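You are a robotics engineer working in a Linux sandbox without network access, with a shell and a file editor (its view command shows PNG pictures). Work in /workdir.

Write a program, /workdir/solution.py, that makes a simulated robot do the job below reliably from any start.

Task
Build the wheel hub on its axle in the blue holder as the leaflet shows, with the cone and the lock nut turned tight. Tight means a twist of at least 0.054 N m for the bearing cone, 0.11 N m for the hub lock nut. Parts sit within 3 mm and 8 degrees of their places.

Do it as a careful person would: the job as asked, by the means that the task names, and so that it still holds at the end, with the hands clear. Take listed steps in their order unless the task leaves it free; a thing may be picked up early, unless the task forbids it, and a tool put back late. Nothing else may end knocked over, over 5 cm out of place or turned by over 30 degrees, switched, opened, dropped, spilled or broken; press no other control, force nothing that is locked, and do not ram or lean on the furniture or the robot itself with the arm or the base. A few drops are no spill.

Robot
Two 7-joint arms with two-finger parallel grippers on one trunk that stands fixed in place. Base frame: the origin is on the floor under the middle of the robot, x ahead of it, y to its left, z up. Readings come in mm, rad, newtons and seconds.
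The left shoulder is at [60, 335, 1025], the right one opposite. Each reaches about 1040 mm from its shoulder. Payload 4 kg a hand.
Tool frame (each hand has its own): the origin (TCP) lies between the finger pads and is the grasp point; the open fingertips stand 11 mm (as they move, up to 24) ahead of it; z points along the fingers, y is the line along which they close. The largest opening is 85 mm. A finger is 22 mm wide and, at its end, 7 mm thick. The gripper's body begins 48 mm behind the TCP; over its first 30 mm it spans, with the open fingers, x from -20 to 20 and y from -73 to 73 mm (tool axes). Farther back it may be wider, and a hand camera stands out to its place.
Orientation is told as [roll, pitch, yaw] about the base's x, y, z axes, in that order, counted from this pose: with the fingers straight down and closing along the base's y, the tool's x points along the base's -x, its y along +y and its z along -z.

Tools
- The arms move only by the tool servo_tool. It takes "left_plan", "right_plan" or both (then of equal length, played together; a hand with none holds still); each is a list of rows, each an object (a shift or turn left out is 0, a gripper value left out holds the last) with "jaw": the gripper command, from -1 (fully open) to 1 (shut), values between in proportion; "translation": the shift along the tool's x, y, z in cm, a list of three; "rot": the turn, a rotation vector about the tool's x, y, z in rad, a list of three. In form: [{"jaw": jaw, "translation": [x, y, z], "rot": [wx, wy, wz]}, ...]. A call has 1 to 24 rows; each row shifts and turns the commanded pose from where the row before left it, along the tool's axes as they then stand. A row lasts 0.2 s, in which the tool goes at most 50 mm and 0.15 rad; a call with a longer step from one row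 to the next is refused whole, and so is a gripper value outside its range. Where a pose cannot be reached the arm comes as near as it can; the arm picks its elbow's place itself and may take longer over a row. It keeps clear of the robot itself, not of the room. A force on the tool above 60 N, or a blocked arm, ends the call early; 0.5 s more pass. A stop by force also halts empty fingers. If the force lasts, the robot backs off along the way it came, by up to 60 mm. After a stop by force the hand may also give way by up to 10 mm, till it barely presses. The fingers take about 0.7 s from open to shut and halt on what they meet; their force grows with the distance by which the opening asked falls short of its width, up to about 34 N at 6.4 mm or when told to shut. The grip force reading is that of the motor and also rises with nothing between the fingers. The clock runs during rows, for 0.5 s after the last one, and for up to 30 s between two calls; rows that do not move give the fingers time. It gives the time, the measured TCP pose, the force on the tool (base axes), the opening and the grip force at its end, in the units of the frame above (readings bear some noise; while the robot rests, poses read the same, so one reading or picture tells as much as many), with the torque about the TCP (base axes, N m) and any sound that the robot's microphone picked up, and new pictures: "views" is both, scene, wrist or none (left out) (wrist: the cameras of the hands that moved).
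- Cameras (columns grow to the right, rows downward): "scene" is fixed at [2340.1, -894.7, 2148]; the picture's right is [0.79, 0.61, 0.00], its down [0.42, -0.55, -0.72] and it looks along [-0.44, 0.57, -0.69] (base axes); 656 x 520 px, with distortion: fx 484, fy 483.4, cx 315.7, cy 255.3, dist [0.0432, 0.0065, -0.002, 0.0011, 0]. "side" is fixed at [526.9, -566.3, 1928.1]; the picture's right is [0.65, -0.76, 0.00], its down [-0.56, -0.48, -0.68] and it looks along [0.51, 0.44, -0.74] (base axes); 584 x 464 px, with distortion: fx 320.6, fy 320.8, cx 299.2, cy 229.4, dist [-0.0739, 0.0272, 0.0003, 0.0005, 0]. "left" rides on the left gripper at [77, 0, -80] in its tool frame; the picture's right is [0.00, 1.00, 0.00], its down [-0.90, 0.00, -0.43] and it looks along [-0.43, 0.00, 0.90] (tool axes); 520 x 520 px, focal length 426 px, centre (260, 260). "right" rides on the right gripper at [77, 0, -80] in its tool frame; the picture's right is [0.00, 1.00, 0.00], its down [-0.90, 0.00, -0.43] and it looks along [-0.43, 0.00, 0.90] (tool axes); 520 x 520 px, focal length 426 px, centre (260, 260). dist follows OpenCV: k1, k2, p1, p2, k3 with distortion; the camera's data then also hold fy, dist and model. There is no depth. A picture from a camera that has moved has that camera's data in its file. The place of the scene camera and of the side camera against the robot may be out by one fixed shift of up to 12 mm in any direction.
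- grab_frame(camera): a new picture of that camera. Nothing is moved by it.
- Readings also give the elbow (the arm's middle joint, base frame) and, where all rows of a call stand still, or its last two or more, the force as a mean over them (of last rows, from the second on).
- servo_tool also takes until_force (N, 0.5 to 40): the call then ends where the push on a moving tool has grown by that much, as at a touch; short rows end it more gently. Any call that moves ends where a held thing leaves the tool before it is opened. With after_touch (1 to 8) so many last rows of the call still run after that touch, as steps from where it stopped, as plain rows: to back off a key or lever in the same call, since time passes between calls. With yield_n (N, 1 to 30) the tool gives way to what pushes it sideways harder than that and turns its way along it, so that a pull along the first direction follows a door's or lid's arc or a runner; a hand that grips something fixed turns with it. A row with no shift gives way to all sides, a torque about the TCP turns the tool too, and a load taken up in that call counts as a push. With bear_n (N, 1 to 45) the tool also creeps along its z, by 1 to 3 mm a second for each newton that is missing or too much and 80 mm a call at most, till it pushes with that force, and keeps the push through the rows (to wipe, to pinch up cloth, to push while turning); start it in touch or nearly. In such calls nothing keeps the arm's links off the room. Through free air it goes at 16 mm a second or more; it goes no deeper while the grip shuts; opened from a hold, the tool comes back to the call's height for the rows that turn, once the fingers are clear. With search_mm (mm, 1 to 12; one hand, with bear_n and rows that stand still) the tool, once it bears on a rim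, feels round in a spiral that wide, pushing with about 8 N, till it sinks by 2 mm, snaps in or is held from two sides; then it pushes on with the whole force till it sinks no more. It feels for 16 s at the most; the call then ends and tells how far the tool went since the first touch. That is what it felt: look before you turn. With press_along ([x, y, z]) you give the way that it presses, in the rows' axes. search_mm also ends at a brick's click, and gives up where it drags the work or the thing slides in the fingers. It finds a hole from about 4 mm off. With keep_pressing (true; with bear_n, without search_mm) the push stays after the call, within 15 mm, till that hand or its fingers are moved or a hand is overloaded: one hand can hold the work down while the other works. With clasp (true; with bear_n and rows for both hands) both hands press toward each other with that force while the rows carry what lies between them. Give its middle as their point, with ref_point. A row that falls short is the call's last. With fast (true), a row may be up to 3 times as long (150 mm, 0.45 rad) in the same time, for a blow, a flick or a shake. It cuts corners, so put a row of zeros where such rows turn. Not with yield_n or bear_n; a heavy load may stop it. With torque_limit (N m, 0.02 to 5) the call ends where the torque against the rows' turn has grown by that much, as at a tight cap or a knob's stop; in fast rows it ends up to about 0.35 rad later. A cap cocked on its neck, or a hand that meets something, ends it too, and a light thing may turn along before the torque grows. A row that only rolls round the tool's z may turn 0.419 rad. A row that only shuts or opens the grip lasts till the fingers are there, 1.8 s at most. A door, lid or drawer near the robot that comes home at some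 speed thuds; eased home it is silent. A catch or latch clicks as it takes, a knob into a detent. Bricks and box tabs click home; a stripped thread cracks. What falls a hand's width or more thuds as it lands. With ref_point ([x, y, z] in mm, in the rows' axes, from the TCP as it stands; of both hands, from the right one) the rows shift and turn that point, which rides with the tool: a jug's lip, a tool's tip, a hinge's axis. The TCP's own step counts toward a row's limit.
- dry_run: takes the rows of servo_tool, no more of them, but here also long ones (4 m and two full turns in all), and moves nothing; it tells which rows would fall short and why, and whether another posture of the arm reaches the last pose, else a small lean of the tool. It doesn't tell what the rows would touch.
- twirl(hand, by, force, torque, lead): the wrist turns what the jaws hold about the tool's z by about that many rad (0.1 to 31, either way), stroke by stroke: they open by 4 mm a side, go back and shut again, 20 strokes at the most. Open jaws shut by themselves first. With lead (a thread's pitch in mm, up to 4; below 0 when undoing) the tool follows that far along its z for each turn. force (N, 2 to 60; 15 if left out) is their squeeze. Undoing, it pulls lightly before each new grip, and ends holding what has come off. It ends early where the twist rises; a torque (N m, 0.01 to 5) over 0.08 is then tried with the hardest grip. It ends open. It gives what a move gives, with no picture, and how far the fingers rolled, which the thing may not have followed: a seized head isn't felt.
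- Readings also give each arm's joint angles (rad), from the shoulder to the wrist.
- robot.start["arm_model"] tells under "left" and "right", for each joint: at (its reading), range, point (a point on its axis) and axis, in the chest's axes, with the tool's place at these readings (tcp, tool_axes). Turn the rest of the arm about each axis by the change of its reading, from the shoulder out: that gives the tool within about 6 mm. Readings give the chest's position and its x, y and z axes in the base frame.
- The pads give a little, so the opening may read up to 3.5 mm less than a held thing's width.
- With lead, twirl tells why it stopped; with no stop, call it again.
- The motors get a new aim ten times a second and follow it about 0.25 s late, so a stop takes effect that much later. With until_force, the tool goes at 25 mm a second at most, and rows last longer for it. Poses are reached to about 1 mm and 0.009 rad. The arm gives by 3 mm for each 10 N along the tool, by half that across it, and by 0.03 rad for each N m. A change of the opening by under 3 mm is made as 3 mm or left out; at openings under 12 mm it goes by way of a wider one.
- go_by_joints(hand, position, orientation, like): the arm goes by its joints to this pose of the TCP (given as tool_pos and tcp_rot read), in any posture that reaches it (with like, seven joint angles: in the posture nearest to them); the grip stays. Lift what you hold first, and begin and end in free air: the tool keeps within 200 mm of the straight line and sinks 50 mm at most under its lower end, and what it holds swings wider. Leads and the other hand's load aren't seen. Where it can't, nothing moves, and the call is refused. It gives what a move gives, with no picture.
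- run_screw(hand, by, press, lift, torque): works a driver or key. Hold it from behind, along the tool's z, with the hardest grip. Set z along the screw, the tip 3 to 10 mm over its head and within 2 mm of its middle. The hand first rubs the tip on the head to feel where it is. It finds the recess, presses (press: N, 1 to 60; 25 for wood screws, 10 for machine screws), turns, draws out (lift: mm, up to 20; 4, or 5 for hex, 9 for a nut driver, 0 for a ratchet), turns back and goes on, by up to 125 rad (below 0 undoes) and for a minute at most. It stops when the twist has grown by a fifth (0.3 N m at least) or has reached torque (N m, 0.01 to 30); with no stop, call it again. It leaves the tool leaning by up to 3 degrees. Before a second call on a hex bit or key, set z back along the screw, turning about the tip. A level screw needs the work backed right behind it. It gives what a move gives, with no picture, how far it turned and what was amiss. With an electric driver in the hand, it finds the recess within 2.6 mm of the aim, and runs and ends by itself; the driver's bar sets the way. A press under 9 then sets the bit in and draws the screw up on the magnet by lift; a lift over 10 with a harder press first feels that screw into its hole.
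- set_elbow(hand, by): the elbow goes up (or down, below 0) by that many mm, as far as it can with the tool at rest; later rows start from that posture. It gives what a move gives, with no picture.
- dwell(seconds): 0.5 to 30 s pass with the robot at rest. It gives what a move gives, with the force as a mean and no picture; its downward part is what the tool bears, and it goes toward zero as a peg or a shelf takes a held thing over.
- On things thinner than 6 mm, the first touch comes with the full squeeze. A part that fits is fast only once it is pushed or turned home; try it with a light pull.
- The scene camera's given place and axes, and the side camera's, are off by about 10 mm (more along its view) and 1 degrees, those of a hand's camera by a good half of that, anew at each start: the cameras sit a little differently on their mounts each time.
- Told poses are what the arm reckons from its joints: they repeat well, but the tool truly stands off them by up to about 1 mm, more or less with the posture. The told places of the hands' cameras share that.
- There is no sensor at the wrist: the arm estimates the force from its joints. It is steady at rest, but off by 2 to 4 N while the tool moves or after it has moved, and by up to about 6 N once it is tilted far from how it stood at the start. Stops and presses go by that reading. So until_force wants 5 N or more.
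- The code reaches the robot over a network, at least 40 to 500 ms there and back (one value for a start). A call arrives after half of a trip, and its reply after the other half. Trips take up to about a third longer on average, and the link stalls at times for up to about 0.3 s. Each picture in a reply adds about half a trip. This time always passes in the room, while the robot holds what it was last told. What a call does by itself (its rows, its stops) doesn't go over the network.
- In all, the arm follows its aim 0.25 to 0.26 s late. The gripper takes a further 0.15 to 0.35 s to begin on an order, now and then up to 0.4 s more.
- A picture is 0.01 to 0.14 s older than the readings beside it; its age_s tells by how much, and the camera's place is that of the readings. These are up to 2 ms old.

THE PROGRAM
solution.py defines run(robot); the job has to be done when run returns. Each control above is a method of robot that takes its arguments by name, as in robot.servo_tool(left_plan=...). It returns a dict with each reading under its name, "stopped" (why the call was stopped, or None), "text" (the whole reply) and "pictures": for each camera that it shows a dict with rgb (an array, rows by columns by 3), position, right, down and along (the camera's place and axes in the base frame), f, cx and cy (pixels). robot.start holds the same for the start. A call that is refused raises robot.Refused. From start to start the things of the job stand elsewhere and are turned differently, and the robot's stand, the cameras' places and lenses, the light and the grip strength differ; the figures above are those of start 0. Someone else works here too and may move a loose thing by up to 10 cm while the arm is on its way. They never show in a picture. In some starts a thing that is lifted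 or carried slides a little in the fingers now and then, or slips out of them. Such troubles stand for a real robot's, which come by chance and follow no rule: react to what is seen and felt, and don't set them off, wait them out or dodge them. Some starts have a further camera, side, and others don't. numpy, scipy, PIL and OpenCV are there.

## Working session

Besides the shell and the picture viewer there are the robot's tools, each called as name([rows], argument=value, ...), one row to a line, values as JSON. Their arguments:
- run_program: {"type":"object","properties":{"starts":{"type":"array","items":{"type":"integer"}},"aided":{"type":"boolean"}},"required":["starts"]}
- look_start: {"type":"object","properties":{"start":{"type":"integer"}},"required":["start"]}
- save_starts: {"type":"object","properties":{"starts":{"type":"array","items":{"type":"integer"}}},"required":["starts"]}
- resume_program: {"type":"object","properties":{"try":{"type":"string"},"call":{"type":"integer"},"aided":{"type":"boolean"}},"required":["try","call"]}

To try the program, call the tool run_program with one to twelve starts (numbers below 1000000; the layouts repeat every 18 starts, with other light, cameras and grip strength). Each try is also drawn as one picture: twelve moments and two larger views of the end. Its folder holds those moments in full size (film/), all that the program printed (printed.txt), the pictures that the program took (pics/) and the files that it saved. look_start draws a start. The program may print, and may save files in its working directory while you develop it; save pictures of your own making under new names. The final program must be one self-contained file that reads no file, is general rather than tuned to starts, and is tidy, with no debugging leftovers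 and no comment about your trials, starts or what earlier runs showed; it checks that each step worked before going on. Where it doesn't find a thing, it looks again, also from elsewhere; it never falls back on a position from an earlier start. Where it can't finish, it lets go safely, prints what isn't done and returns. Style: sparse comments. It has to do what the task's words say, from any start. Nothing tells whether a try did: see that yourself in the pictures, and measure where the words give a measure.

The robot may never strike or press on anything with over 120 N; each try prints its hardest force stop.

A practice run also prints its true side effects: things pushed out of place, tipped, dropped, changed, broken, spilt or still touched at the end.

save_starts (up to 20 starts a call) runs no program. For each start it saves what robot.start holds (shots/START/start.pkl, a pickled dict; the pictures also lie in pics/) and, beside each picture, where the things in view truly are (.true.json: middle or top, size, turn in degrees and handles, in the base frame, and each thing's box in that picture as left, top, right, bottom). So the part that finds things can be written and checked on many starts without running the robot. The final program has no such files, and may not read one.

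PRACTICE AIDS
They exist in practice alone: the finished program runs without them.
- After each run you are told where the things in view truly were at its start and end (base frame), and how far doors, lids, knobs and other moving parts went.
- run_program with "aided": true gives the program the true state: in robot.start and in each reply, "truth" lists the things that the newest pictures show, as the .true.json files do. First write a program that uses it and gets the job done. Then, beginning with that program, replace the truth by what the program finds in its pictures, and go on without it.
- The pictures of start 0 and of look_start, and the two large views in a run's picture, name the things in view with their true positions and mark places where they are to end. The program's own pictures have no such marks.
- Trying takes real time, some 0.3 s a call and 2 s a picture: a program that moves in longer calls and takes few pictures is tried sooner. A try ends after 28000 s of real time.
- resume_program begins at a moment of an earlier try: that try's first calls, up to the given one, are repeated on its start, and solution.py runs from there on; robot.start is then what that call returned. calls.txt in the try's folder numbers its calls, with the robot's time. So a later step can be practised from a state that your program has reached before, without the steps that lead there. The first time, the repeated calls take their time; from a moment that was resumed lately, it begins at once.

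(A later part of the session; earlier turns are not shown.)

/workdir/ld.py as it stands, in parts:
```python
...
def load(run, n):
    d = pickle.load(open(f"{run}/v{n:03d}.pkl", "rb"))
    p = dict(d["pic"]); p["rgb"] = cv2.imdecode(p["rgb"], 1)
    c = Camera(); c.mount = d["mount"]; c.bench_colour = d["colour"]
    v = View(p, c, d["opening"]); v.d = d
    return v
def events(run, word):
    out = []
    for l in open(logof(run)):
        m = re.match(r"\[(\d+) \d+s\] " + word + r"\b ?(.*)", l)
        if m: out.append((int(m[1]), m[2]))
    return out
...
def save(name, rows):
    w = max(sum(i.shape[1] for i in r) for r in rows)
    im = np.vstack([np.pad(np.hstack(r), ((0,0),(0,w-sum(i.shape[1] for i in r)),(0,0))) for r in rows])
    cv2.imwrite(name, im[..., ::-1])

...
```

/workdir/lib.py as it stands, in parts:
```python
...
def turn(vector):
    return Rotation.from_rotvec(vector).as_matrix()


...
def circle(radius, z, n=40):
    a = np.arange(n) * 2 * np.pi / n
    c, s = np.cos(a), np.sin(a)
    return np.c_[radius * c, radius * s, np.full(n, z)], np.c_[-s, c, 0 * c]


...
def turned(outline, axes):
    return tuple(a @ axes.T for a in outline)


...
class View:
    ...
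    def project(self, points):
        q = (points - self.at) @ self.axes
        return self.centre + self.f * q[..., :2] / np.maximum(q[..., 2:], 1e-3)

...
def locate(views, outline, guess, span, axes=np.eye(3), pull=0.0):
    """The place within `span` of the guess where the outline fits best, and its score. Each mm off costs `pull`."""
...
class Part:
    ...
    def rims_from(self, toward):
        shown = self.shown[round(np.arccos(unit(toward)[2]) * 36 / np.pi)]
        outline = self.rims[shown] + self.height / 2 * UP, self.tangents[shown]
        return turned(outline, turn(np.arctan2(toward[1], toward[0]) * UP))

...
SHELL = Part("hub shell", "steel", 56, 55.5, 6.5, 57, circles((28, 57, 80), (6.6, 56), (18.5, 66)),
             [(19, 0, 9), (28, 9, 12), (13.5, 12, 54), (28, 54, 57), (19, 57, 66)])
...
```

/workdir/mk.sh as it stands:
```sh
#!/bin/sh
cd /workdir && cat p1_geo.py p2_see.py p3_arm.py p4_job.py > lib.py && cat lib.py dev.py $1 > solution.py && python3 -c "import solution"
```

```bash
cd /workdir && cat p2_see.py
```

```text
# Seeing

COLOURS = {
    "any": lambda light, warm, green: 1,
    "steel": lambda light, warm, green: ramp(warm, -0.08, -0.2) * ramp(cv2.erode(warm, None), -0.8, -0.6),
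    "paper": lambda light, warm, green: COLOURS["steel"](light, warm, green) * ramp(light, -0.6, -0.4),
    "black": lambda light, warm, green: ramp(light, -0.4, -1.0) * ramp(warm, 0.3, 0.1),
    "iron": lambda light, warm, green: np.maximum(COLOURS["steel"](light, warm, green) * ramp(light, 0.1, -0.2),
                                                  COLOURS["black"](light, warm, green)),
    "orange": lambda light, warm, green: ramp(warm, 0.18, 0.32) * ramp(green, 0.02, -0.03),
    "brass": lambda light, warm, green: ramp(warm, 0.2, 0.4) * ramp(green, 0.08, 0.15),
    "wood": lambda light, warm, green: ramp(warm, -0.14, -0.08) * ramp(green, 0.02, 0.04),
    "bench": lambda light, warm, green: ramp(warm, -0.14, -0.08) * ramp(warm, 0.28, 0.2),
    "bare": lambda light, warm, green: ramp(np.abs(warm), 0.14, 0.07) * ramp(green, 0.04, 0.02)}


class Camera:
    """What is learnt about the hand's camera: its true seat, and the colour it gives the bench."""

    def __init__(self):
        self.mount = np.zeros(6)
        self.bench_colour = None


class View:
    def __init__(self, picture, camera, opening):
        self.rgb, self.camera, self.opening = picture["rgb"], camera, opening
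        self.f, self.centre = picture["f"], np.array([picture["cx"], picture["cy"]], float)
        self.told_at = np.array(picture["position"], float)
        self.told_axes = np.array([picture["right"], picture["down"], picture["along"]], float).T
        self.tool_axes = Rotation.from_matrix(self.told_axes @ CAMERA_AXES.T).as_matrix()
        self.tcp = self.told_at - self.tool_axes @ CAMERA_AT
        r, g, b = np.moveaxis(np.log(self.rgb.astype(np.float32) + 12), -1, 0)
        self.logs = np.dstack([(r + 2 * g + b) / 4, r - b, g - (r + b) / 2])
        self.cache = {}
        self.remount()
        self.clear = self.unhidden()

    def remount(self):
        self.at = self.told_at + self.told_axes @ self.camera.mount[:3]
        self.axes = self.told_axes @ turn(self.camera.mount[3:])

    def project(self, points):
        q = (points - self.at) @ self.axes
        return self.centre + self.f * q[..., :2] / np.maximum(q[..., 2:], 1e-3)

    def on_plane(self, pixels, z):
        xy = (np.asarray(pixels, float) - self.centre) / self.f
        rays = np.concatenate([xy, np.ones_like(xy[..., :1])], -1) @ self.axes.T
        return self.at + rays * (z - self.at[2]) / rays[..., 2:]

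    def gradients(self, blur):
        if blur not in self.cache:
            image = cv2.GaussianBlur(self.logs * np.float32([1, 1.5, 2]), (0, 0), blur)
            self.cache[blur] = [cv2.Sobel(image, -1, i, 1 - i, scale=np.hypot(blur, 1) * 2.5 / 8) for i in (1, 0)]
        return self.cache[blur]

    def unhidden(self):
        """1 where the fingers do not hide the scene."""
        mask = np.ones(self.rgb.shape[:2], np.uint8)
        half, tip = self.opening / 2, tip_ahead(self.opening)
        for side in (-1, 1):
            for x, outer, near, far in ((12, half + 9, tip + 1, tip - 40), (20, half + 32, tip - 40, -60)):
                corners = np.array(list(itertools.product((-x, x), (side * half, side * outer), (near, far))))
                pixels = self.project(self.tcp + corners @ self.tool_axes.T)
                cv2.fillConvexPoly(mask, cv2.convexHull(pixels.astype(np.int32)), 0)
        return mask

    def tint(self, colour):
        """How well each pixel has the named colour, judged against that of the bench; 0 on the fingers."""
        if colour.startswith("not "):
            return self.clear - self.tint(colour[4:])
        if colour not in self.cache:
            channels = np.moveaxis(cv2.GaussianBlur(self.logs, (0, 0), 0.7) - self.camera.bench_colour, -1, 0)
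            self.cache[colour] = np.float32(COLOURS[colour](*channels) * self.clear)
        return self.cache[colour]

    def shade(self, colour, points):
        return sample(self.tint(colour), self.project(points))

    def share(self, colour, places, points):
        return self.shade(colour, places[:, None] + points).mean(1)

    def looks(self, points):
        """Colour and graininess at each point, for comparing pictures taken at different times."""
        soft = cv2.GaussianBlur(self.logs, (0, 0), 2.5)
        grain = np.abs(cv2.GaussianBlur(self.logs[..., 0], (0, 0), 0.8) - soft[..., 0])
        image = np.dstack([soft - np.median(soft, axis=(0, 1)), 5 * cv2.GaussianBlur(grain, (0, 0), 2.5)])
        return sample(image, self.project(points))

    def edges(self, points, tangents, blur):
        """Edge strength at the points, across the tangents, from 0 to 1."""
        pixels = self.project(points)
        t = unit(self.project(points + 0.2 * tangents) - pixels)
        gx, gy = (sample(g, pixels) for g in self.gradients(blur))
        across = np.linalg.norm(gx * t[..., 1:] - gy * t[..., :1], axis=-1)
        along = np.linalg.norm(gx * t[..., :1] + gy * t[..., 1:], axis=-1)
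        strength = np.maximum(across - along, 0)
        return strength / (strength + 0.3)

    def fit(self, outline, places, blur):
        return self.edges(places[:, None] + outline[0], outline[1], blur).mean(1)


def sample(image, pixels):
    flat = np.clip(pixels.reshape(-1, 2), -9, 9999).astype(np.float32)
    block = np.resize(flat, (-(-len(flat) // 1024), 1024, 2))
    values = cv2.remap(image, block, None, cv2.INTER_LINEAR)
    return values.reshape((-1,) + image.shape[2:])[:len(flat)].reshape(pixels.shape[:-1] + image.shape[2:])


def locate(views, outline, guess, span, axes=np.eye(3), pull=0.0):
    """The place within `span` of the guess where the outline fits best, and its score. Each mm off costs `pull`."""
    place, span = np.array(guess, float), np.array(span, float)
    outlines = [turned(outline((v.at - place) @ axes) if callable(outline) else outline, axes) for v in views]
    for step, blur in ((1.2, 1.8), (0.5, 1.0), (0.15, 0.8)):
        places = place + grid(span, step) @ axes.T
        score = np.mean([v.fit(o, places, blur) for v, o in zip(views, outlines)], axis=0)
        score -= pull * np.linalg.norm(places - guess, axis=1)
        place, span = places[score.argmax()], (span > 0) * step * 1.2
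    return place, score.max()


def best_turn(views, outline, place, angles):
    scores = [sum(v.fit(turned(outline, turn(a * UP)), place[None], 1.2)[0] for v in views) for a in angles]
    return angles[int(np.argmax(scores))]


def bench_colour(views):
    """The warm colour that fills most of the pictures."""
    pixels = np.vstack([v.logs[::4, ::4].reshape(-1, 3) for v in views])
    return np.median(pixels[pixels[:, 1] > np.percentile(pixels[:, 1], 85) - 0.3], axis=0)


def calibrate(views, camera, bench):
    """Sets the camera's seat from the grain of the bench; gives the bench's height and the matches that agree."""
    sift, features = cv2.SIFT_create(contrastThreshold=0.004), []
    for v in views:
        grey, bare = cv2.cvtColor(v.rgb, cv2.COLOR_RGB2GRAY), np.uint8(cv2.blur(v.tint("bare"), (11, 11)) > 0.6)
        features.append(sift.compute(grey, sorted(sift.detect(grey, bare), key=lambda key: -key.response)[:1500]))
    pairs = []
    for (a, (keys_a, codes_a)), (b, (keys_b, codes_b)) in itertools.combinations(zip(views, features), 2):
        if min(len(keys_a), len(keys_b)) > 2:
            good = [m for m, n in cv2.BFMatcher().knnMatch(codes_a, codes_b, k=2) if m.distance < 0.75 * n.distance]
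            pixels = np.reshape([keys_a[m.queryIdx].pt + keys_b[m.trainIdx].pt for m in good], (-1, 4)) - 0.25
            pairs.append((a, pixels[:, :2], b, pixels[:, 2:]))

    def gaps(x):
        camera.mount = x[:6]
        for v in views:
            v.remount()
        return np.vstack([(a.on_plane(p, x[6]) - b.on_plane(q, x[6]))[:, :2] for a, p, b, q in pairs])

    x, scale = np.r_[camera.mount, bench], np.array([5, 5, 5, 0.01, 0.01, 0.01, 10])
    for limit in (30, 5, 1.5):
        near = np.linalg.norm(gaps(x), axis=1) < limit
        x = least_squares(lambda y: np.r_[gaps(y)[near].ravel(), 0.1 * (y / scale)[:6]], x,
                          loss="cauchy", f_scale=limit / 4, x_scale=scale).x
    return x[6], int((np.linalg.norm(gaps(x), axis=1) < 1).sum())


def spot_holder(views, bench):
    """Rough middle and heading of the blue plate, or None."""
    found = []
    for v in views:
        warm = cv2.GaussianBlur(v.logs[..., 1], (0, 0), 1) - bench_colour([v])[1]
        blue = cv2.morphologyEx(np.uint8(warm < -0.72), cv2.MORPH_CLOSE, np.ones((3, 3)))
        for contour in cv2.findContours(blue, cv2.RETR_EXTERNAL, cv2.CHAIN_APPROX_SIMPLE)[0]:
            hull = cv2.convexHull(contour)
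            flat = np.float32(v.on_plane(hull[:, 0], bench + 10)[:, :2])
            if 3000 < cv2.contourArea(flat) < 13000:
                inside = cv2.fillConvexPoly(np.zeros_like(blue), hull, 1)
                around = np.median(warm[cv2.dilate(inside, np.ones((17, 17))) > inside])
                middle, (a, b), angle = cv2.minAreaRect(flat)
                misfit = abs(max(a, b) - 110) + abs(min(a, b) - 70)
                if around > -0.2:
                    score = blue[inside > 0].mean() - misfit / 100
                    found.append((score, np.r_[middle, bench], np.radians(angle + 90 * (a < b))))
    return max(found, key=lambda f: f[0])[1:] if found else None


def find_boards(views, middle):
    """The (middle, length, width, heading) of each wooden board round about the given point of their level."""
    places = grid([420, 420, 0], 2) + middle
    wood = sum(v.shade("wood", places) for v in views) / (sum(v.shade("any", places) for v in views) + 0.1)
    wood = cv2.morphologyEx(np.uint8(cv2.blur(wood.reshape(421, 421).T, (3, 3)) > 0.5), cv2.MORPH_OPEN, np.ones((5, 5)))
    boxes = [cv2.minAreaRect(c * 2) for c in cv2.findContours(wood, cv2.RETR_EXTERNAL, cv2.CHAIN_APPROX_SIMPLE)[0]
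             if cv2.contourArea(c * 2) > 2000]
    return [(places[0] + [x, y, 0], a + 2, b + 2, np.radians(angle)) for (x, y), (a, b), angle in boxes]


def find_leaflet(views, bench, heading):
    """Points on the tent-shaped leaflet, which stands along the bench, fitted from one of the paper's corners."""
    corners = []
    for v in views:
        paper = cv2.morphologyEx(np.uint8(v.tint("paper") > 0.5), cv2.MORPH_OPEN, np.ones((3, 3)))
        beside = cv2.blur(v.tint("bench"), (25, 25), borderType=cv2.BORDER_CONSTANT)
        for contour in cv2.findContours(paper, cv2.RETR_EXTERNAL, cv2.CHAIN_APPROX_SIMPLE)[0]:
            if cv2.contourArea(contour) > 1500:
                pixels = cv2.approxPolyDP(cv2.convexHull(contour), 12, True)[:, 0]
                corners += [v.on_plane(p, bench) for p in pixels if beside[p[1], p[0]] > 0.55]
    rim = lines(*[((x, y, 0), end) for y in (0, 193) for x, end in
                  ((0, (210, y, 0)), (210, (420, y, 0)), (0, (0, 96.5, 265)), (420, (420, 96.5, 265)))])
    x, y, _ = grid([210, 96, 0], 12).T
    faces = np.c_[x + 210, y + 96.5, 265 - np.abs(y) * 265 / 96.5]
    inner = faces[(np.abs(x) < 195) & (faces[:, 2] > 10)][::5]
    best, points, corners = 0.0, np.zeros((0, 3)), np.array(corners)
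    for yaw, ends, sides in itertools.product(np.arange(-0.6, 0.6, 0.025) if len(corners) else [], (-1, 1), (-1, 1)):
        axes = turn((heading + yaw) * UP) * [ends, sides, 1]
        score = sum(v.fit(turned(rim, axes), corners, 1.8) + 0.3 * v.share("paper", corners, inner @ axes.T)
                    - 2 * v.share("bench", corners, inner @ axes.T) for v in views)
        if score.max() > best:
            best, points = score.max(), faces @ axes.T + corners[score.argmax()]
    return points


# The parts. Heights count from a part's foot.

class Part:
    """A turned part, made of cylinders (radius, bottom, top). It is `width` wide at the height `grip`, where
    the fingers take it. From above it shows its `outline`, and its colour at the height `face`."""

    def __init__(self, name, colour, width, grip, hole, face, outline, cylinders):
        self.name, self.colour, self.outline = name, colour, outline
        self.width, self.grip, self.hole = width, grip, hole
        self.radius, self.height = max(c[0] for c in cylinders), cylinders[0][1] + cylinders[-1][2]
        self.cylinders = np.array(cylinders) - [0, self.height / 2, self.height / 2]
        self.reversible = [c[0] for c in cylinders] == [c[0] for c in cylinders[::-1]]
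        self.face = circles(*[(hole + (width / 2 - hole) * t, face, 12) for t in (0.35, 0.7)])[0]
        self.rims, self.tangents = self.skin(0, 2.5)
        self.inside, self.around = self.skin(-1.2, 6)[0], self.skin(2.5, 5)[0]
        rays = [np.array([np.sin(a), 0, np.cos(a)]) for a in np.linspace(0, np.pi, 37)]
        steps = np.arange(0.5, 60, 0.5)[:, None]
        self.shown = np.array([self.misses(self.rims, steps * ray, -0.3) for ray in rays])
        self.beside = np.array([self.misses(self.around, np.r_[steps, -steps] * ray, 1.5) for ray in rays])

    def skin(self, grown, spacing):
        """The rims and flanks about the part's middle, for an eye on the side of +x."""
        rims = [(r + grown, z) for r, low, high in self.cylinders for z in (low - grown, high + grown)]
        rims += [(self.hole - grown, s * (self.cylinders[-1, 2] + min(grown, 0))) for s in (-1, 1) if self.hole]
        sides = [lines(((0, s * (r + grown), low), (0, s * (r + grown), high)), n=int((high - low) / spacing) + 1)
                 for r, low, high in self.cylinders for s in (-1, 1)]
        return joined(*sides, *[circle(r, z, int(min(r, 14) * 6 / spacing) + 2) for r, z in rims])

    def misses(self, points, steps, grown):
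        x, y, z = np.moveaxis(points[:, None] + steps, -1, 0)
        r = np.hypot(x, y)
        hits = [(r < radius + grown) & (z > low - grown) & (z < high + grown) for radius, low, high in self.cylinders]
        return ~(np.any(hits, 0) & (r >= self.hole - grown)).any(1)

    def rims_from(self, toward):
        shown = self.shown[round(np.arccos(unit(toward)[2]) * 36 / np.pi)]
        outline = self.rims[shown] + self.height / 2 * UP, self.tangents[shown]
        return turned(outline, turn(np.arctan2(toward[1], toward[0]) * UP))

    def below(self, axes):
        """How far the part reaches under its middle."""
        (r, low, high), up = self.cylinders.T, axes[..., 2:]
        return (r * np.sqrt(np.maximum(1 - up ** 2, 0)) - np.minimum(low * up, high * up)).max(-1)

    def likeness(self, view, middles, axes, blur):
        """How well the colour and, given a blur, the edges in the picture fit each pose."""
        toward = unit(view.at - middles)
        side = unit(np.cross(axes, toward))
        frames = np.stack([np.cross(side, axes), side, axes], 1)
        polar = np.round(np.arccos((axes * toward).sum(1)) * 36 / np.pi).astype(int)
        inside = view.shade(self.colour, middles[:, None] + self.inside @ frames)
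        around = 1 - view.shade("not " + self.colour, middles[:, None] + self.around @ frames)
        halves = [inside[:, side * self.inside[:, 2] >= 0].mean(1) for side in (-1, 1)]
        score = np.minimum(*halves) - 1.3 * np.average(around, 1, self.beside[polar])
        if blur:
            edges = view.edges(middles[:, None] + self.rims @ frames, self.tangents @ frames, blur)
            score += 2 * np.average(edges, 1, self.shown[polar])
        return score


def axle_outline(toward):
    return joined(circles((4.3, 146), (10.5, 37), (10.5, 28.5)), flanks(toward, (4, 55, 93), (4.4, 98, 144)))


def cone_outline(toward):
    """The rims, with more weight on the two ends of the bore: they show best how the cone leans."""
    points, tangents = circles((CONE.hole, 0), (CONE.hole, CONE.height))
    rays = np.arange(0.5, 60, 0.5)[:, None] * unit(toward - points)[:, None]
    shown = CONE.misses(points - CONE.height / 2 * UP, rays, -0.3)
    return joined(CONE.rims_from(toward), (points[shown], tangents[shown]))


def tip_outline(toward):
    return joined(circle(4.3, 0), flanks(toward, (4.4, -15, -1)))


AXLE = Part("axle", "iron", 9, 131, 0, 146, axle_outline,
            [(4.3, 0, 17), (9.2, 17, 28.5), (10.5, 28.5, 37), (8.25, 37, 42.5), (6.2, 42.5, 50.5), (4.3, 50.5, 146)])
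RING = Part("dust ring", "orange", 32, 2.5, 8.5, 5, circles((16, 5), (8.5, 5)), [(16, 0, 5)])
CAGE = Part("ball cage", "steel", 28, 3.5, 7, 4, circles((14, 4), (7, 4)), [(14, 1.25, 5.75)])
SHELL = Part("hub shell", "steel", 56, 55.5, 6.5, 57, circles((28, 57, 80), (6.6, 56), (18.5, 66)),
             [(19, 0, 9), (28, 9, 12), (13.5, 12, 54), (28, 54, 57), (19, 57, 66)])
CONE = Part("bearing cone", "steel", 21, 18, 4.8, 22, circles((10.4, 22), (4.7, 22)),
            [(5.9, 0, 8), (8.25, 8, 13.5), (10.5, 13.5, 22)])
SPACER = Part("brass spacer", "brass", 18, 2.5, 4.9, 5, circles((8.8, 5), (4.9, 5)), [(8.8, 0, 5)])
NUT = Part("lock nut", "steel", 17.4, 4, 4.9, 8, circles((8.9, 8), (4.8, 8)), [(9.1, 0, 8)])
LEAST_LIKENESS = {AXLE: 0.8, RING: 1.4, CAGE: 1.0, SHELL: 0.8, CONE: 1.05, SPACER: 1.4, NUT: 1.0}
SHAFT = np.arange(30, 140, 12)[:, None] * UP
HOLDER_TOP = joined(circle(5, 42.5), *[rectangle(6.5, 23.5, 49, x) for x in (-12.2, 12.2)])
HOLDER = joined(HOLDER_TOP, rectangle(109, 69, 10, n=16))
# Parts stand on the bench, on a board or plate, or on a peg.
LEVELS = np.array([0.0, 10.0, 18.0])


def find_standing(views, part, middle, span, bench):
    """The places of such parts that stand upright within `span` of the middle, the surest first."""
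    inside = SHAFT if part is AXLE else part.face
    around = circle(26, 0, 16)[0] if part is AXLE else circle(part.radius * 1.15 + 2.5, part.face[0, 2], 16)[0]

    def shade(view, places):
        if part is AXLE:
            return view.share(part.colour, places, inside) * view.share("wood", places, around)
        share = view.share(part.colour, places, inside) - view.share(part.colour, places, around)
        if part in (CONE, NUT):
            deep = view.share("black", places, circles((0.5, part.height, 2), (2.5, part.height, 6))[0])
            share *= 1 - 0.6 * np.abs(deep - (part is CONE))
        return share

    step = max(2.5, part.width / 7)
    heights = [9] if span > 200 else LEVELS
    places = np.vstack([grid([span, span, 0], step) + [*middle[:2], bench + z] for z in heights])
    seen = np.array([v.share("any", places, inside[::3]) > 0.7 for v in views])
    rough, found = sum(shade(v, places) * s for v, s in zip(views, seen)) / (seen.sum(0) + 0.3), []
    while rough.max() > 0.2 and len(found) < 6:
        best = rough.argmax()
        rough[apart(places, places[best]) < max(15, part.width * 0.75)] = 0
        seeing = list(itertools.compress(views, seen[:, best]))
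        place, fit = locate(seeing, part.outline, places[best], [step, step, 9 * (len(seeing) > 1)])
        found.append((fit * np.mean([shade(v, place[None])[0] for v in seeing]), place))
        debug("cand", part.name, place, fit, found[-1][0], len(seeing))
    found.sort(key=lambda f: -f[0])
    return [place for score, place in found if score > (0.13 if part is AXLE else 0.22)]


def find_anyhow(views, part, middle, span, ground):
    """The score, middle and axis of the likeliest such part on the `ground` near the middle, however it lies."""
    rng, size = np.random.default_rng(0), max(part.radius, part.height / 2)

    def mean(score, middles):
        seen = [v.shade("any", middles) for v in views]
        return sum(w * score(v) for w, v in zip(seen, views) if w.any()) / (sum(seen) + 0.3)

    def sunk(middles, axes):
        lowest = np.maximum(ground.bench + part.below(axes), ground.under(middles) + min(part.grip, part.width / 2.5))
        return lowest - 2 - middles[:, 2]

    def judge(middles, axes, blur):
        unsteady = ramp(middles[:, 2] - ground.under(middles), 35, 80) * (axes[:, 2] < 0.99)
        return (mean(lambda v: part.likeness(v, middles, axes, blur), middles) - unsteady
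                - 0.1 * np.maximum(sunk(middles, axes), 0))

    spots = np.vstack([grid([span, span, 0], 4) + [*middle[:2], ground.bench + z] for z in (5, 20, 35)])
    disc = circles((part.width * 0.4, 0, 8), (part.width * 0.25, 0, 4))[0]
    halo, other = circle(part.width * 0.75 + 6, 0, 12)[0], "not " + part.colour
    odds = mean(lambda v: v.share(part.colour, spots, disc) - 1.3 + 1.3 * v.share(other, spots, halo), spots)
    odds = np.maximum(odds * (ground.under(spots) < spots[:, 2]), 0.01) ** 3
    axes = unit(rng.normal(size=(60000, 3)))
    axes[::8] = UP
    middles = spots[rng.choice(len(spots), len(axes), p=odds / odds.sum())] + rng.uniform(-1, 1, axes.shape) * [2, 2, 6]
    middles += axes * rng.uniform(-1, 1, (len(axes), 1)) * max(0, part.height / 2 - part.radius)
    resting = np.argsort(np.abs(sunk(middles, axes) + 11) > 12, kind="stable")[:6000]
    middles, axes = middles[resting], axes[resting]
    scores = judge(middles, axes, 0)
    for step, keep in zip(np.geomspace(3, 0.2, 16), np.geomspace(80, 3, 16).astype(int)):
        best = np.argsort(-scores)[:keep]
        noise = rng.normal(size=(2, keep, 30, 3)) * step * (np.arange(30) > 0)[:, None]
        middles, axes = middles[best, None] + noise[0], unit(axes[best, None] + noise[1] / size)
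        scores = judge(middles.reshape(-1, 3), axes.reshape(-1, 3), 1.8 if step > 0.6 else 1.0).reshape(keep, 30)
        best = np.arange(keep), scores.argmax(1)
        scores, middles, axes = scores[best], middles[best], axes[best]
    return max(zip(scores, middles, axes), key=lambda found: found[0])
```

```bash
cd /workdir && cat > t30.py <<'E'
from ld import *
import sys
run=sys.argv[1]; ns=[int(a) for a in sys.argv[2:]]
rows=[]
for n in ns:
    v=load(run,n); d=v.d; part=SHELL; grip=55.5
    foot,pa=d['foot'],d['part_axes']
    pinch=foot+pa[:,2]*grip
    fits=[]
    for pitch in 0.04*np.arange(-42,43):
        axes=turn([0,pitch,0])@pa
        guess=v.tcp+v.tool_axes@(pinch-axes[:,2]*grip)
        place,fit=locate([v],SHELL.rims_from,guess,[6,1.2,6],v.tool_axes@axes,pull=0.015)
        fits.append((round(pitch,2),round(float(fit),3),place,axes))
    print(n,'tool z',v.tool_axes[:,2],'part z',v.tool_axes@pa[:,2], 'pinch',pinch)
    print([(f[0],f[1]) for f in fits if abs(f[0])<0.9])
    print([ (t['centre'],t['yaw'],t['tilt']) for t in d['truth'] if t['name']=='hub shell'], v.tcp+v.tool_axes@(foot+pa[:,2]*33))
    b=max(fits,key=lambda f:f[1]-0.25*min(abs(f[0]),.25))
    im=cv2.resize(v.rgb,None,fx=1.5,fy=1.5,interpolation=cv2.INTER_CUBIC); im2=im.copy()
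    A=v.tool_axes@b[3]; o=turned(SHELL.rims_from((v.at-b[2])@A),A)
    for p in v.project(o[0]+b[2])*1.5: cv2.circle(im2,(int(p[0]),int(p[1])),1,(255,0,0),-1)
    rows.append([im,im2])
save('v/t30.png',rows)
E
./mk.sh && python3 t30.py runs/047_start6018 161 173
```

```text
161 tool z [ 0.83 -0.34 -0.44] part z [-0. -0.  1.] pinch [ 2.6  -0.53  8.52]
[(np.float64(-0.88), 0.055), (np.float64(-0.84), 0.057), (np.float64(-0.8), 0.062), (np.float64(-0.76), 0.071), (np.float64(-0.72), 0.072), (np.float64(-0.68), 0.081), (np.float64(-0.64), 0.086), (np.float64(-0.6), 0.087), (np.float64(-0.56), 0.1), (np.float64(-0.52), 0.111), (np.float64(-0.48), 0.107), (np.float64(-0.44), 0.12), (np.float64(-0.4), 0.124), (np.float64(-0.36), 0.15), (np.float64(-0.32), 0.175), (np.float64(-0.28), 0.174), (np.float64(-0.24), 0.183), (np.float64(-0.2), 0.198), (np.float64(-0.16), 0.229), (np.float64(-0.12), 0.255), (np.float64(-0.08), 0.241), (np.float64(-0.04), 0.27), (np.float64(0.0), 0.291), (np.float64(0.04), 0.297), (np.float64(0.08), 0.292), (np.float64(0.12), 0.299), (np.float64(0.16), 0.316), (np.float64(0.2), 0.337), (np.float64(0.24), 0.319), (np.float64(0.28), 0.293), (np.float64(0.32), 0.283), (np.float64(0.36), 0.286), (np.float64(0.4), 0.264), (np.float64(0.44), 0.265), (np.float64(0.48), 0.254), (np.float64(0.52), 0.257), (np.float64(0.56), 0.239), (np.float64(0.6), 0.227), (np.float64(0.64), 0.198), (np.float64(0.68), 0.228), (np.float64(0.72), 0.207), (np.float64(0.76), 0.202), (np.float64(0.8), 0.193), (np.float64(0.84), 0.187), (np.float64(0.88), 0.185)]
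[([633.0, 90.0, 977.0], -37.0, 165)] [628.74  93.03 978.12]
173 tool z [ 0.82 -0.35 -0.44] part z [0.01 0.   1.  ] pinch [2.19 0.17 9.27]
[(np.float64(-0.88), 0.053), (np.float64(-0.84), 0.058), (np.float64(-0.8), 0.072), (np.float64(-0.76), 0.086), (np.float64(-0.72), 0.086), (np.float64(-0.68), 0.093), (np.float64(-0.64), 0.092), (np.float64(-0.6), 0.102), (np.float64(-0.56), 0.107), (np.float64(-0.52), 0.122), (np.float64(-0.48), 0.128), (np.float64(-0.44), 0.128), (np.float64(-0.4), 0.148), (np.float64(-0.36), 0.172), (np.float64(-0.32), 0.186), (np.float64(-0.28), 0.188), (np.float64(-0.24), 0.185), (np.float64(-0.2), 0.209), (np.float64(-0.16), 0.239), (np.float64(-0.12), 0.271), (np.float64(-0.08), 0.26), (np.float64(-0.04), 0.288), (np.float64(0.0), 0.305), (np.float64(0.04), 0.321), (np.float64(0.08), 0.314), (np.float64(0.12), 0.314), (np.float64(0.16), 0.319), (np.float64(0.2), 0.345), (np.float64(0.24), 0.313), (np.float64(0.28), 0.309), (np.float64(0.32), 0.291), (np.float64(0.36), 0.278), (np.float64(0.4), 0.259), (np.float64(0.44), 0.262), (np.float64(0.48), 0.254), (np.float64(0.52), 0.259), (np.float64(0.56), 0.244), (np.float64(0.6), 0.212), (np.float64(0.64), 0.192), (np.float64(0.68), 0.228), (np.float64(0.72), 0.206), (np.float64(0.76), 0.211), (np.float64(0.8), 0.206), (np.float64(0.84), 0.194), (np.float64(0.88), 0.195)]
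[([634.0, 92.0, 978.0], -38.0, 165)] [629.67  94.01 977.57]
```

View /workdir/v/t30.png

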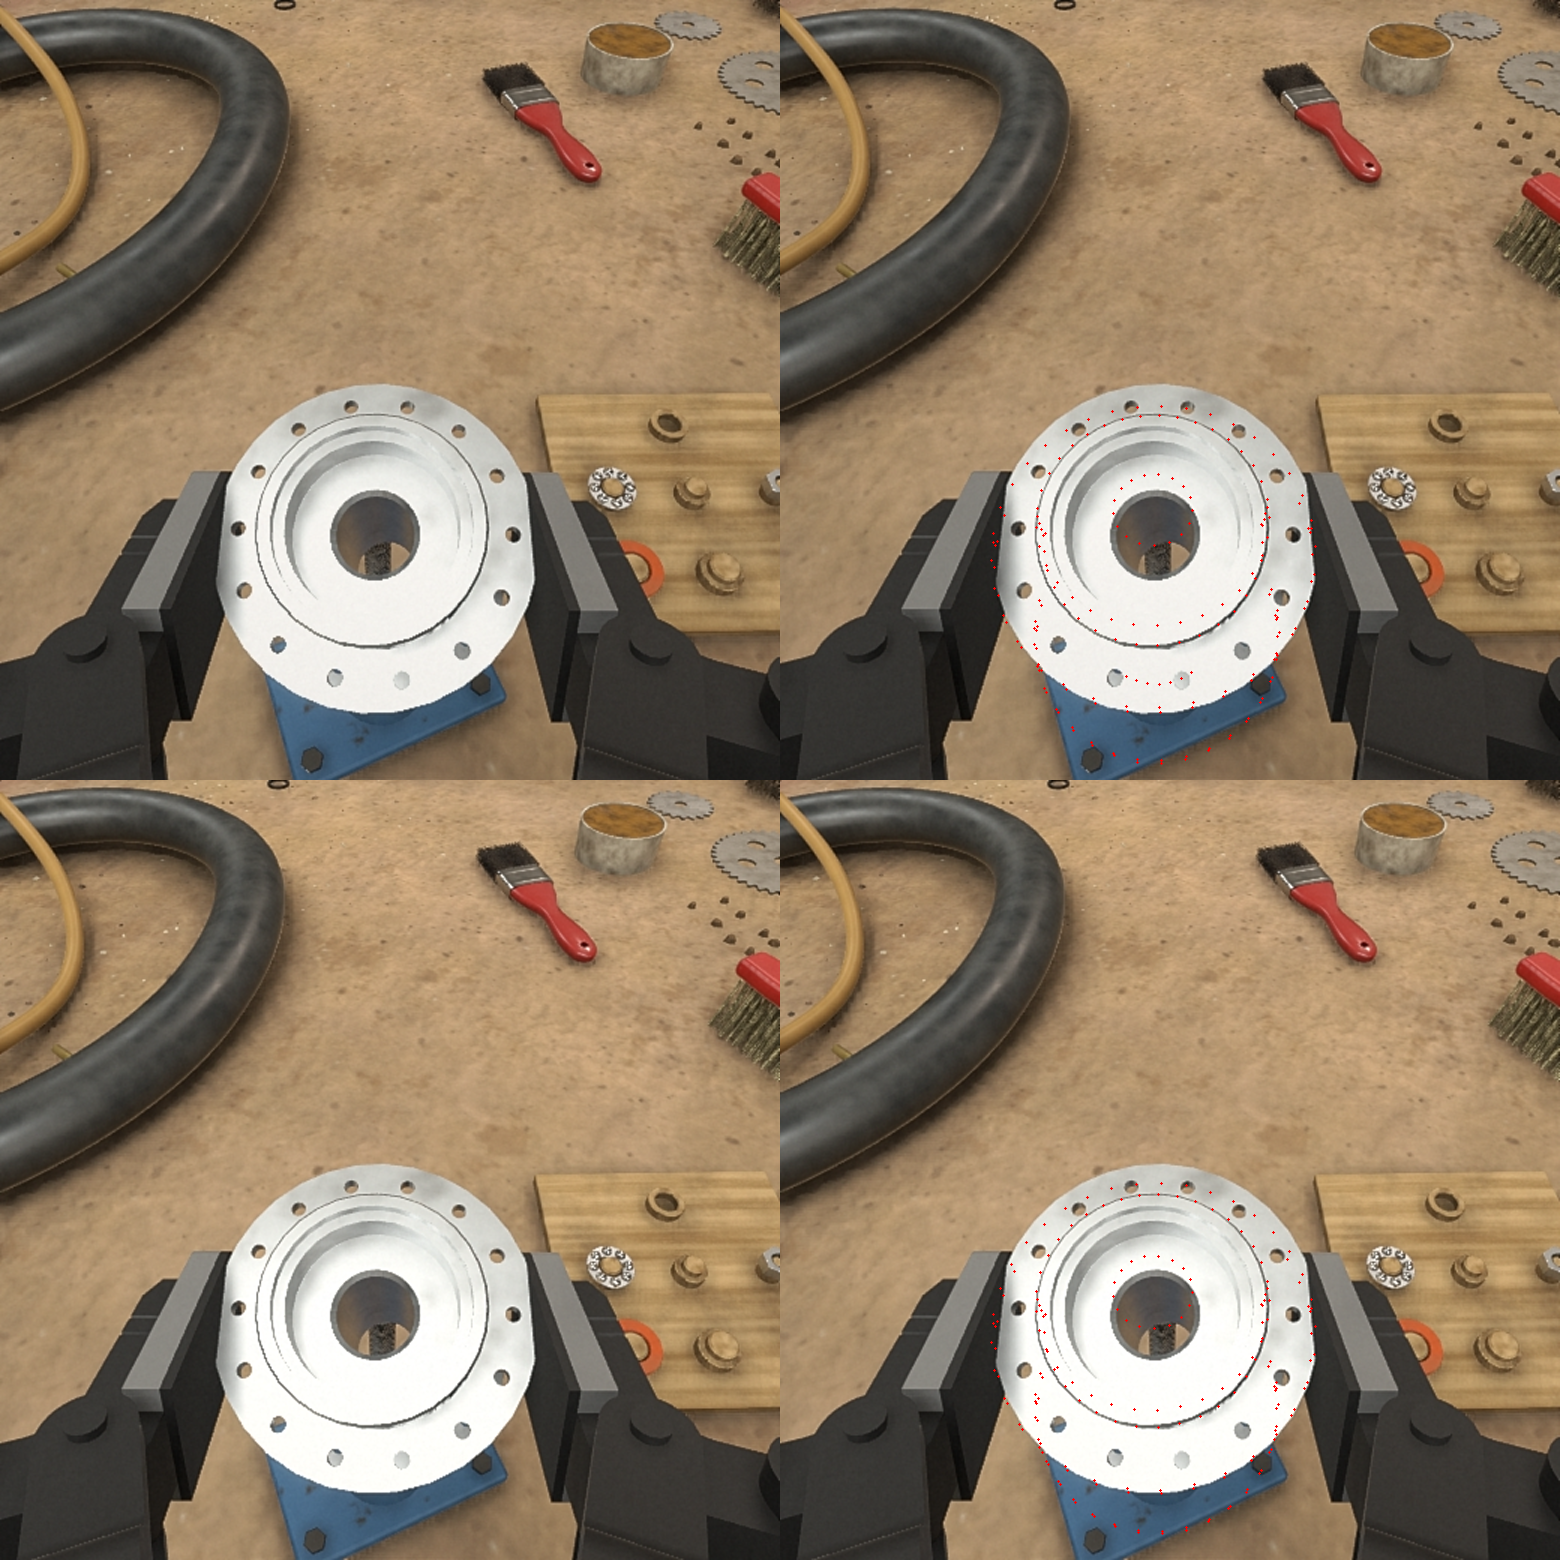

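```bash
cd /workdir && cat > t31.py <<'E'
from ld import *
import os
out=[]
for run in sorted(glob.glob('runs/*')):
    if not os.path.exists(run+'/log.txt') and not glob.glob(run+'/v???.pkl'): continue
    try: ev=events(run,'hold hub shell')
    except Exception as e: continue
    for n,t in ev:
        f=f"{run}/v{n:03d}.pkl"
        if not os.path.exists(f): continue
        d=pickle.load(open(f,'rb'))
        tr=[x for x in (d.get('truth') or []) if x['name']=='hub shell']
        if not tr or d.get('part_axes') is None: continue
        pa=d['part_axes']
        out.append((run,n))
        print(run,n,round(float(np.arctan2(pa[0,2],-pa[2,2])),2),tr[0]['centre'],tr[0]['yaw'],tr[0]['tilt'],t[:60])
pickle.dump(out,open('data/shellholds.pkl','wb'))
print(len(out), tr[0] if tr else None)
E
python3 t31.py
```

```text
runs/027_start13 135 0.47 [447.0, 477.0, 976.0] -48.0 0 0.329 0.0 [-0.94  0.48  0.8 ] 55.1
runs/027_start14 188 0.48 [412.0, 505.0, 977.0] -14.0 0 0.288 0.0 [-0.4  -0.06 -0.3 ] 55.1
runs/027_start5 160 0.47 [628.0, 96.0, 976.0] -158.0 0 0.317 0.0 [ 0.85 -1.06  0.9 ] 54.1
runs/027_start7 135 0.47 [452.0, 473.0, 977.0] 11.0 1 0.267 0.0 [ 1.11 -0.8   1.25] 55.2
runs/028_start15 201 1.06 [432.0, 456.0, 976.0] 79.0 2 0.283 0.04 [-0.2  -0.79 -1.19] 54.0
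runs/028_start4 164 0.47 [628.0, 142.0, 980.0] 27.0 0 0.284 0.0 [-0.13  0.05  1.9 ] 54.0
runs/028_start6 184 0.48 [631.0, 95.0, 977.0] 1.0 1 0.354 -0.04 [-0.13 -0.32  0.15] 55.1
runs/032_start1008 163 0.47 [627.0, 95.0, 977.0] 168.0 0 0.298 0.0 [-0.27 -0.26  0.2 ] 54.8
runs/032_start2020 173 0.47 [628.0, 142.0, 975.0] 27.0 3 0.284 0.0 [-1.14  0.38 -0.35] 54.0
runs/032_start2022 138 0.47 [625.0, 95.0, 976.0] -16.0 1 0.267 0.0 [ 1.75 -0.75  1.3 ] 55.1
runs/032_start2025 181 0.47 [628.0, 96.0, 979.0] 47.0 0 0.241 0.0 [ 0.4  -0.71  0.8 ] 54.9
runs/032_start2027 143 0.46 [627.0, 98.0, 979.0] -38.0 1 0.323 0.0 [ 0.  -0.   0.3] 54.0
runs/032_start2028 136 0.65 [627.0, 78.0, 976.0] -61.0 1 0.315 0.0 [ 0.18 -0.33  0.65] 55.2
runs/033_start3006 237 1.64 [629.0, 92.0, 979.0] 166.0 175 0.191 0.0 [ 0.47 -0.03 -0.6 ] 55.2
runs/033_start3006 239 1.64 [741.0, 166.0, 812.0] 178.0 139 0.165 0.0 [-0.27  0.22 -0.79] 55.2
runs/033_start3006 241 1.64 [741.0, 166.0, 812.0] 178.0 139 0.165 0.0 [-0.42  0.1  -0.48] 55.2
runs/033_start3006 264 1.02 [628.0, 95.0, 976.0] 172.0 178 0.284 0.04 [-1.84  0.63  1.34] 54.1
runs/033_start3007 173 0.47 [431.0, 455.0, 978.0] 2.0 0 0.32 0.0 [-0.18  0.8   0.5 ] 55.6
runs/033_start3009 148 0.46 [629.0, 96.0, 975.0] -169.0 0 0.276 0.0 [ 0.32 -0.14  0.5 ] 55.4
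runs/033_start3014 209 0.65 [624.0, 74.0, 976.0] 10.0 179 0.289 0.0 [-0.35 -0.04  0.65] 55.6
runs/033_start3020 227 1.07 [432.0, 455.0, 977.0] 95.0 0 0.372 0.0 [0.83 0.93 0.56] 55.6
runs/033_start3022 187 -0.65 [678.0, 119.0, 975.0] -154.0 1 0.242 0.04 [-0.36 -0.6  -0.83] 54.0
runs/033_start3023 196 0.47 [627.0, 96.0, 978.0] 36.0 0 0.271 0.0 [-0.34 -0.94  0.6 ] 55.5
runs/034_start4000 159 0.47 [560.0, 166.0, 783.0] -10.0 0 0.262 0.04 [ 0.14 -0.57  0.72] 53.9
runs/034_start4003 131 0.47 [445.0, 468.0, 979.0] 26.0 1 0.161 0.04 [ 2.1   0.54 -2.04] 55.1
runs/034_start4003 133 0.47 [649.0, 580.0, 806.0] 90.0 0 0.193 0.04 [ 0.7   1.96 -1.88] 55.1
runs/034_start4003 135 0.47 [649.0, 580.0, 806.0] 90.0 0 0.196 0.04 [ 0.65  2.12 -4.38] 55.1
runs/034_start4003 155 0.47 [445.0, 466.0, 974.0] 77.0 0 0.174 0.04 [ 1.06  0.63 -1.06] 55.9
runs/034_start4003 157 0.47 [652.0, 577.0, 803.0] 83.0 0 0.175 0.04 [ 0.88  0.2  -1.17] 55.9
runs/034_start4003 159 0.47 [652.0, 577.0, 803.0] 83.0 0 0.175 0.04 [ 0.9   0.25 -1.61] 55.9
runs/034_start4003 180 0.48 [445.0, 466.0, 977.0] 70.0 0 0.176 0.0 [-0.46  0.26 -0.6 ] 55.5
runs/034_start4003 182 0.48 [651.0, 577.0, 805.0] 134.0 0 0.207 0.0 [-0.32  0.08 -0.95] 55.5
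runs/034_start4003 184 0.48 [652.0, 577.0, 807.0] 77.0 1 0.202 0.0 [-0.02 -0.15 -0.15] 55.5
runs/034_start4003 206 0.47 [444.0, 466.0, 979.0] 64.0 1 0.178 0.0 [-1.   -0.29 -1.35] 54.0
runs/034_start4003 208 0.47 [652.0, 577.0, 807.0] 127.0 1 0.202 0.0 [-0.15 -0.98 -1.5 ] 54.0
runs/034_start4003 210 0.47 [652.0, 578.0, 809.0] 127.0 1 0.23 0.0 [-0.12  0.09 -0.3 ] 54.0
runs/034_start4003 233 0.48 [445.0, 466.0, 974.0] 115.0 0 0.185 0.04 [ 0.57 -0.13 -1.93] 55.1
runs/034_start4003 235 0.48 [652.0, 576.0, 803.0] 122.0 0 0.185 0.04 [ 0.57 -0.07 -1.63] 55.1
runs/034_start4003 237 0.48 [652.0, 576.0, 803.0] 122.0 0 0.186 0.04 [ 0.72 -0.08 -1.62] 55.1
runs/034_start4003 256 0.47 [445.0, 466.0, 977.0] 110.0 1 0.18 0.0 [-0.45 -0.41 -0.2 ] 55.9
runs/034_start4003 258 0.47 [652.0, 577.0, 806.0] 116.0 1 0.189 0.0 [-0.01 -0.33 -4.8 ] 55.9
runs/034_start4003 260 0.47 [651.0, 577.0, 806.0] 116.0 1 0.184 0.0 [-0.01 -0.33 -5.1 ] 55.9
runs/034_start4003 279 0.46 [445.0, 465.0, 976.0] 103.0 1 0.177 0.0 [-0.49  0.11 -0.5 ] 55.5
runs/034_start4003 281 0.46 [651.0, 576.0, 803.0] 110.0 1 0.186 0.0 [-0.5   0.05 -0.35] 55.5
runs/034_start4003 283 0.46 [651.0, 576.0, 804.0] 110.0 1 0.182 0.0 [-0.38 -0.26 -0.6 ] 55.5
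runs/034_start4003 304 0.46 [447.0, 465.0, 976.0] 97.0 1 0.166 0.0 [ 0.52  0.75 -0.3 ] 54.7
runs/034_start4003 306 0.46 [653.0, 578.0, 803.0] 161.0 0 0.202 0.0 [-0.11  0.98 -1.8 ] 54.7
runs/034_start4003 308 0.46 [652.0, 577.0, 805.0] 161.0 0 0.22 0.0 [ 0.4   0.03 -4.2 ] 54.7
runs/034_start4009 245 0.47 [449.0, 476.0, 977.0] -48.0 0 0.273 0.0 [-0.61 -0.42  0.15] 55.2
runs/034_start4010 183 1.06 [432.0, 456.0, 976.0] 129.0 179 0.329 0.0 [ 0.87  1.86 -0.45] 55.7
runs/034_start4012 160 0.47 [628.0, 97.0, 977.0] -69.0 0 0.269 -0.04 [ 1.26 -0.14  0.29] 54.1
runs/034_start4013 158 1.83 [545.0, 291.0, 810.0] 22.0 53 0.171 0.0 [ 1.07 -0.88  1.01] 55.7
runs/034_start4013 160 1.83 [545.0, 291.0, 810.0] 22.0 53 0.168 0.0 [ 1.18 -0.77  1.01] 55.7
runs/034_start4013 188 1.04 [628.0, 96.0, 974.0] -49.0 178 0.226 -0.04 [ 0.87 -0.89 -1.26] 55.7
runs/040_start5005 126 0.47 [411.0, 506.0, 976.0] -84.0 1 0.338 0.0 [ 0.07 -0.24  0.6 ] 55.6
runs/040_start5016 152 0.48 [627.0, 95.0, 977.0] -88.0 1 0.247 0.0 [-1.44  0.46  0.75] 55.5
runs/040_start5031 129 0.47 [628.0, 93.0, 977.0] 52.0 0 0.308 0.0 [-0.    0.38  0.2 ] 54.0
runs/040_start5049 124 0.47 [630.0, 95.0, 976.0] 53.0 0 0.277 0.0 [-0.46  0.19  0.5 ] 54.1
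runs/040_start5065 136 0.47 [447.0, 476.0, 978.0] 26.0 0 0.311 0.0 [-0.85 -0.13  0.5 ] 55.3
runs/040_start5073 163 0.46 [412.0, 506.0, 978.0] -37.0 0 0.291 0.0 [0.84 0.21 0.7 ] 54.0
runs/040_start5075 129 0.47 [630.0, 94.0, 979.0] 35.0 0 0.315 0.0 [-0.92 -0.37 -0.3 ] 55.5
runs/040_start5085 128 0.47 [627.0, 93.0, 979.0] 51.0 1 0.261 0.0 [ 0.   -0.38  0.35] 54.0
runs/047_start6018 161 1.12 [633.0, 90.0, 977.0] -37.0 165 0.291 0.0 [ 0.19 -0.84 -0.7 ] 54.1
runs/047_start6018 173 1.12 [634.0, 92.0, 978.0] -38.0 165 0.321 0.04 [ 0.  0. -0.] 54.1
runs/047_start6022 133 0.47 [627.0, 96.0, 978.0] 56.0 1 0.265 0.0 [0.6  0.13 0.8 ] 54.3
runs/047_start6027 125 0.46 [413.0, 508.0, 977.0] -7.0 0 0.323 0.0 [ 0.2  -0.45  0.2 ] 54.0
runs/047_start6031 166 0.47 [412.0, 503.0, 976.0] -164.0 0 0.24 0.0 [ 0.29 -0.64  0.7 ] 55.2
67 {'name': 'hub shell', 'centre': [412.0, 503.0, 976.0], 'size': [56.0, 56.0, 66.0], 'yaw': -164.0, 'tilt': 0, 'foot_top_z': [943.0, 1009.0]}
```

```bash
cd /workdir && cat > t32.py <<'E'
from ld import *
sel=[("runs/047_start6018",161),("runs/033_start3006",237),("runs/033_start3006",239),("runs/033_start3022",187),("runs/034_start4003",131),("runs/034_start4013",158),("runs/034_start4013",188),("runs/047_start6031",166),("runs/033_start3014",209)]
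ims=[]
for run,n in sel:
    v=load(run,n); ims.append(cv2.resize(v.rgb[170:520,85:435],None,fx=1.5,fy=1.5,interpolation=cv2.INTER_CUBIC))
save('v/t32.png',[ims[:3],ims[3:6],ims[6:]])
E
python3 t32.py
```

```text
(no output)
```

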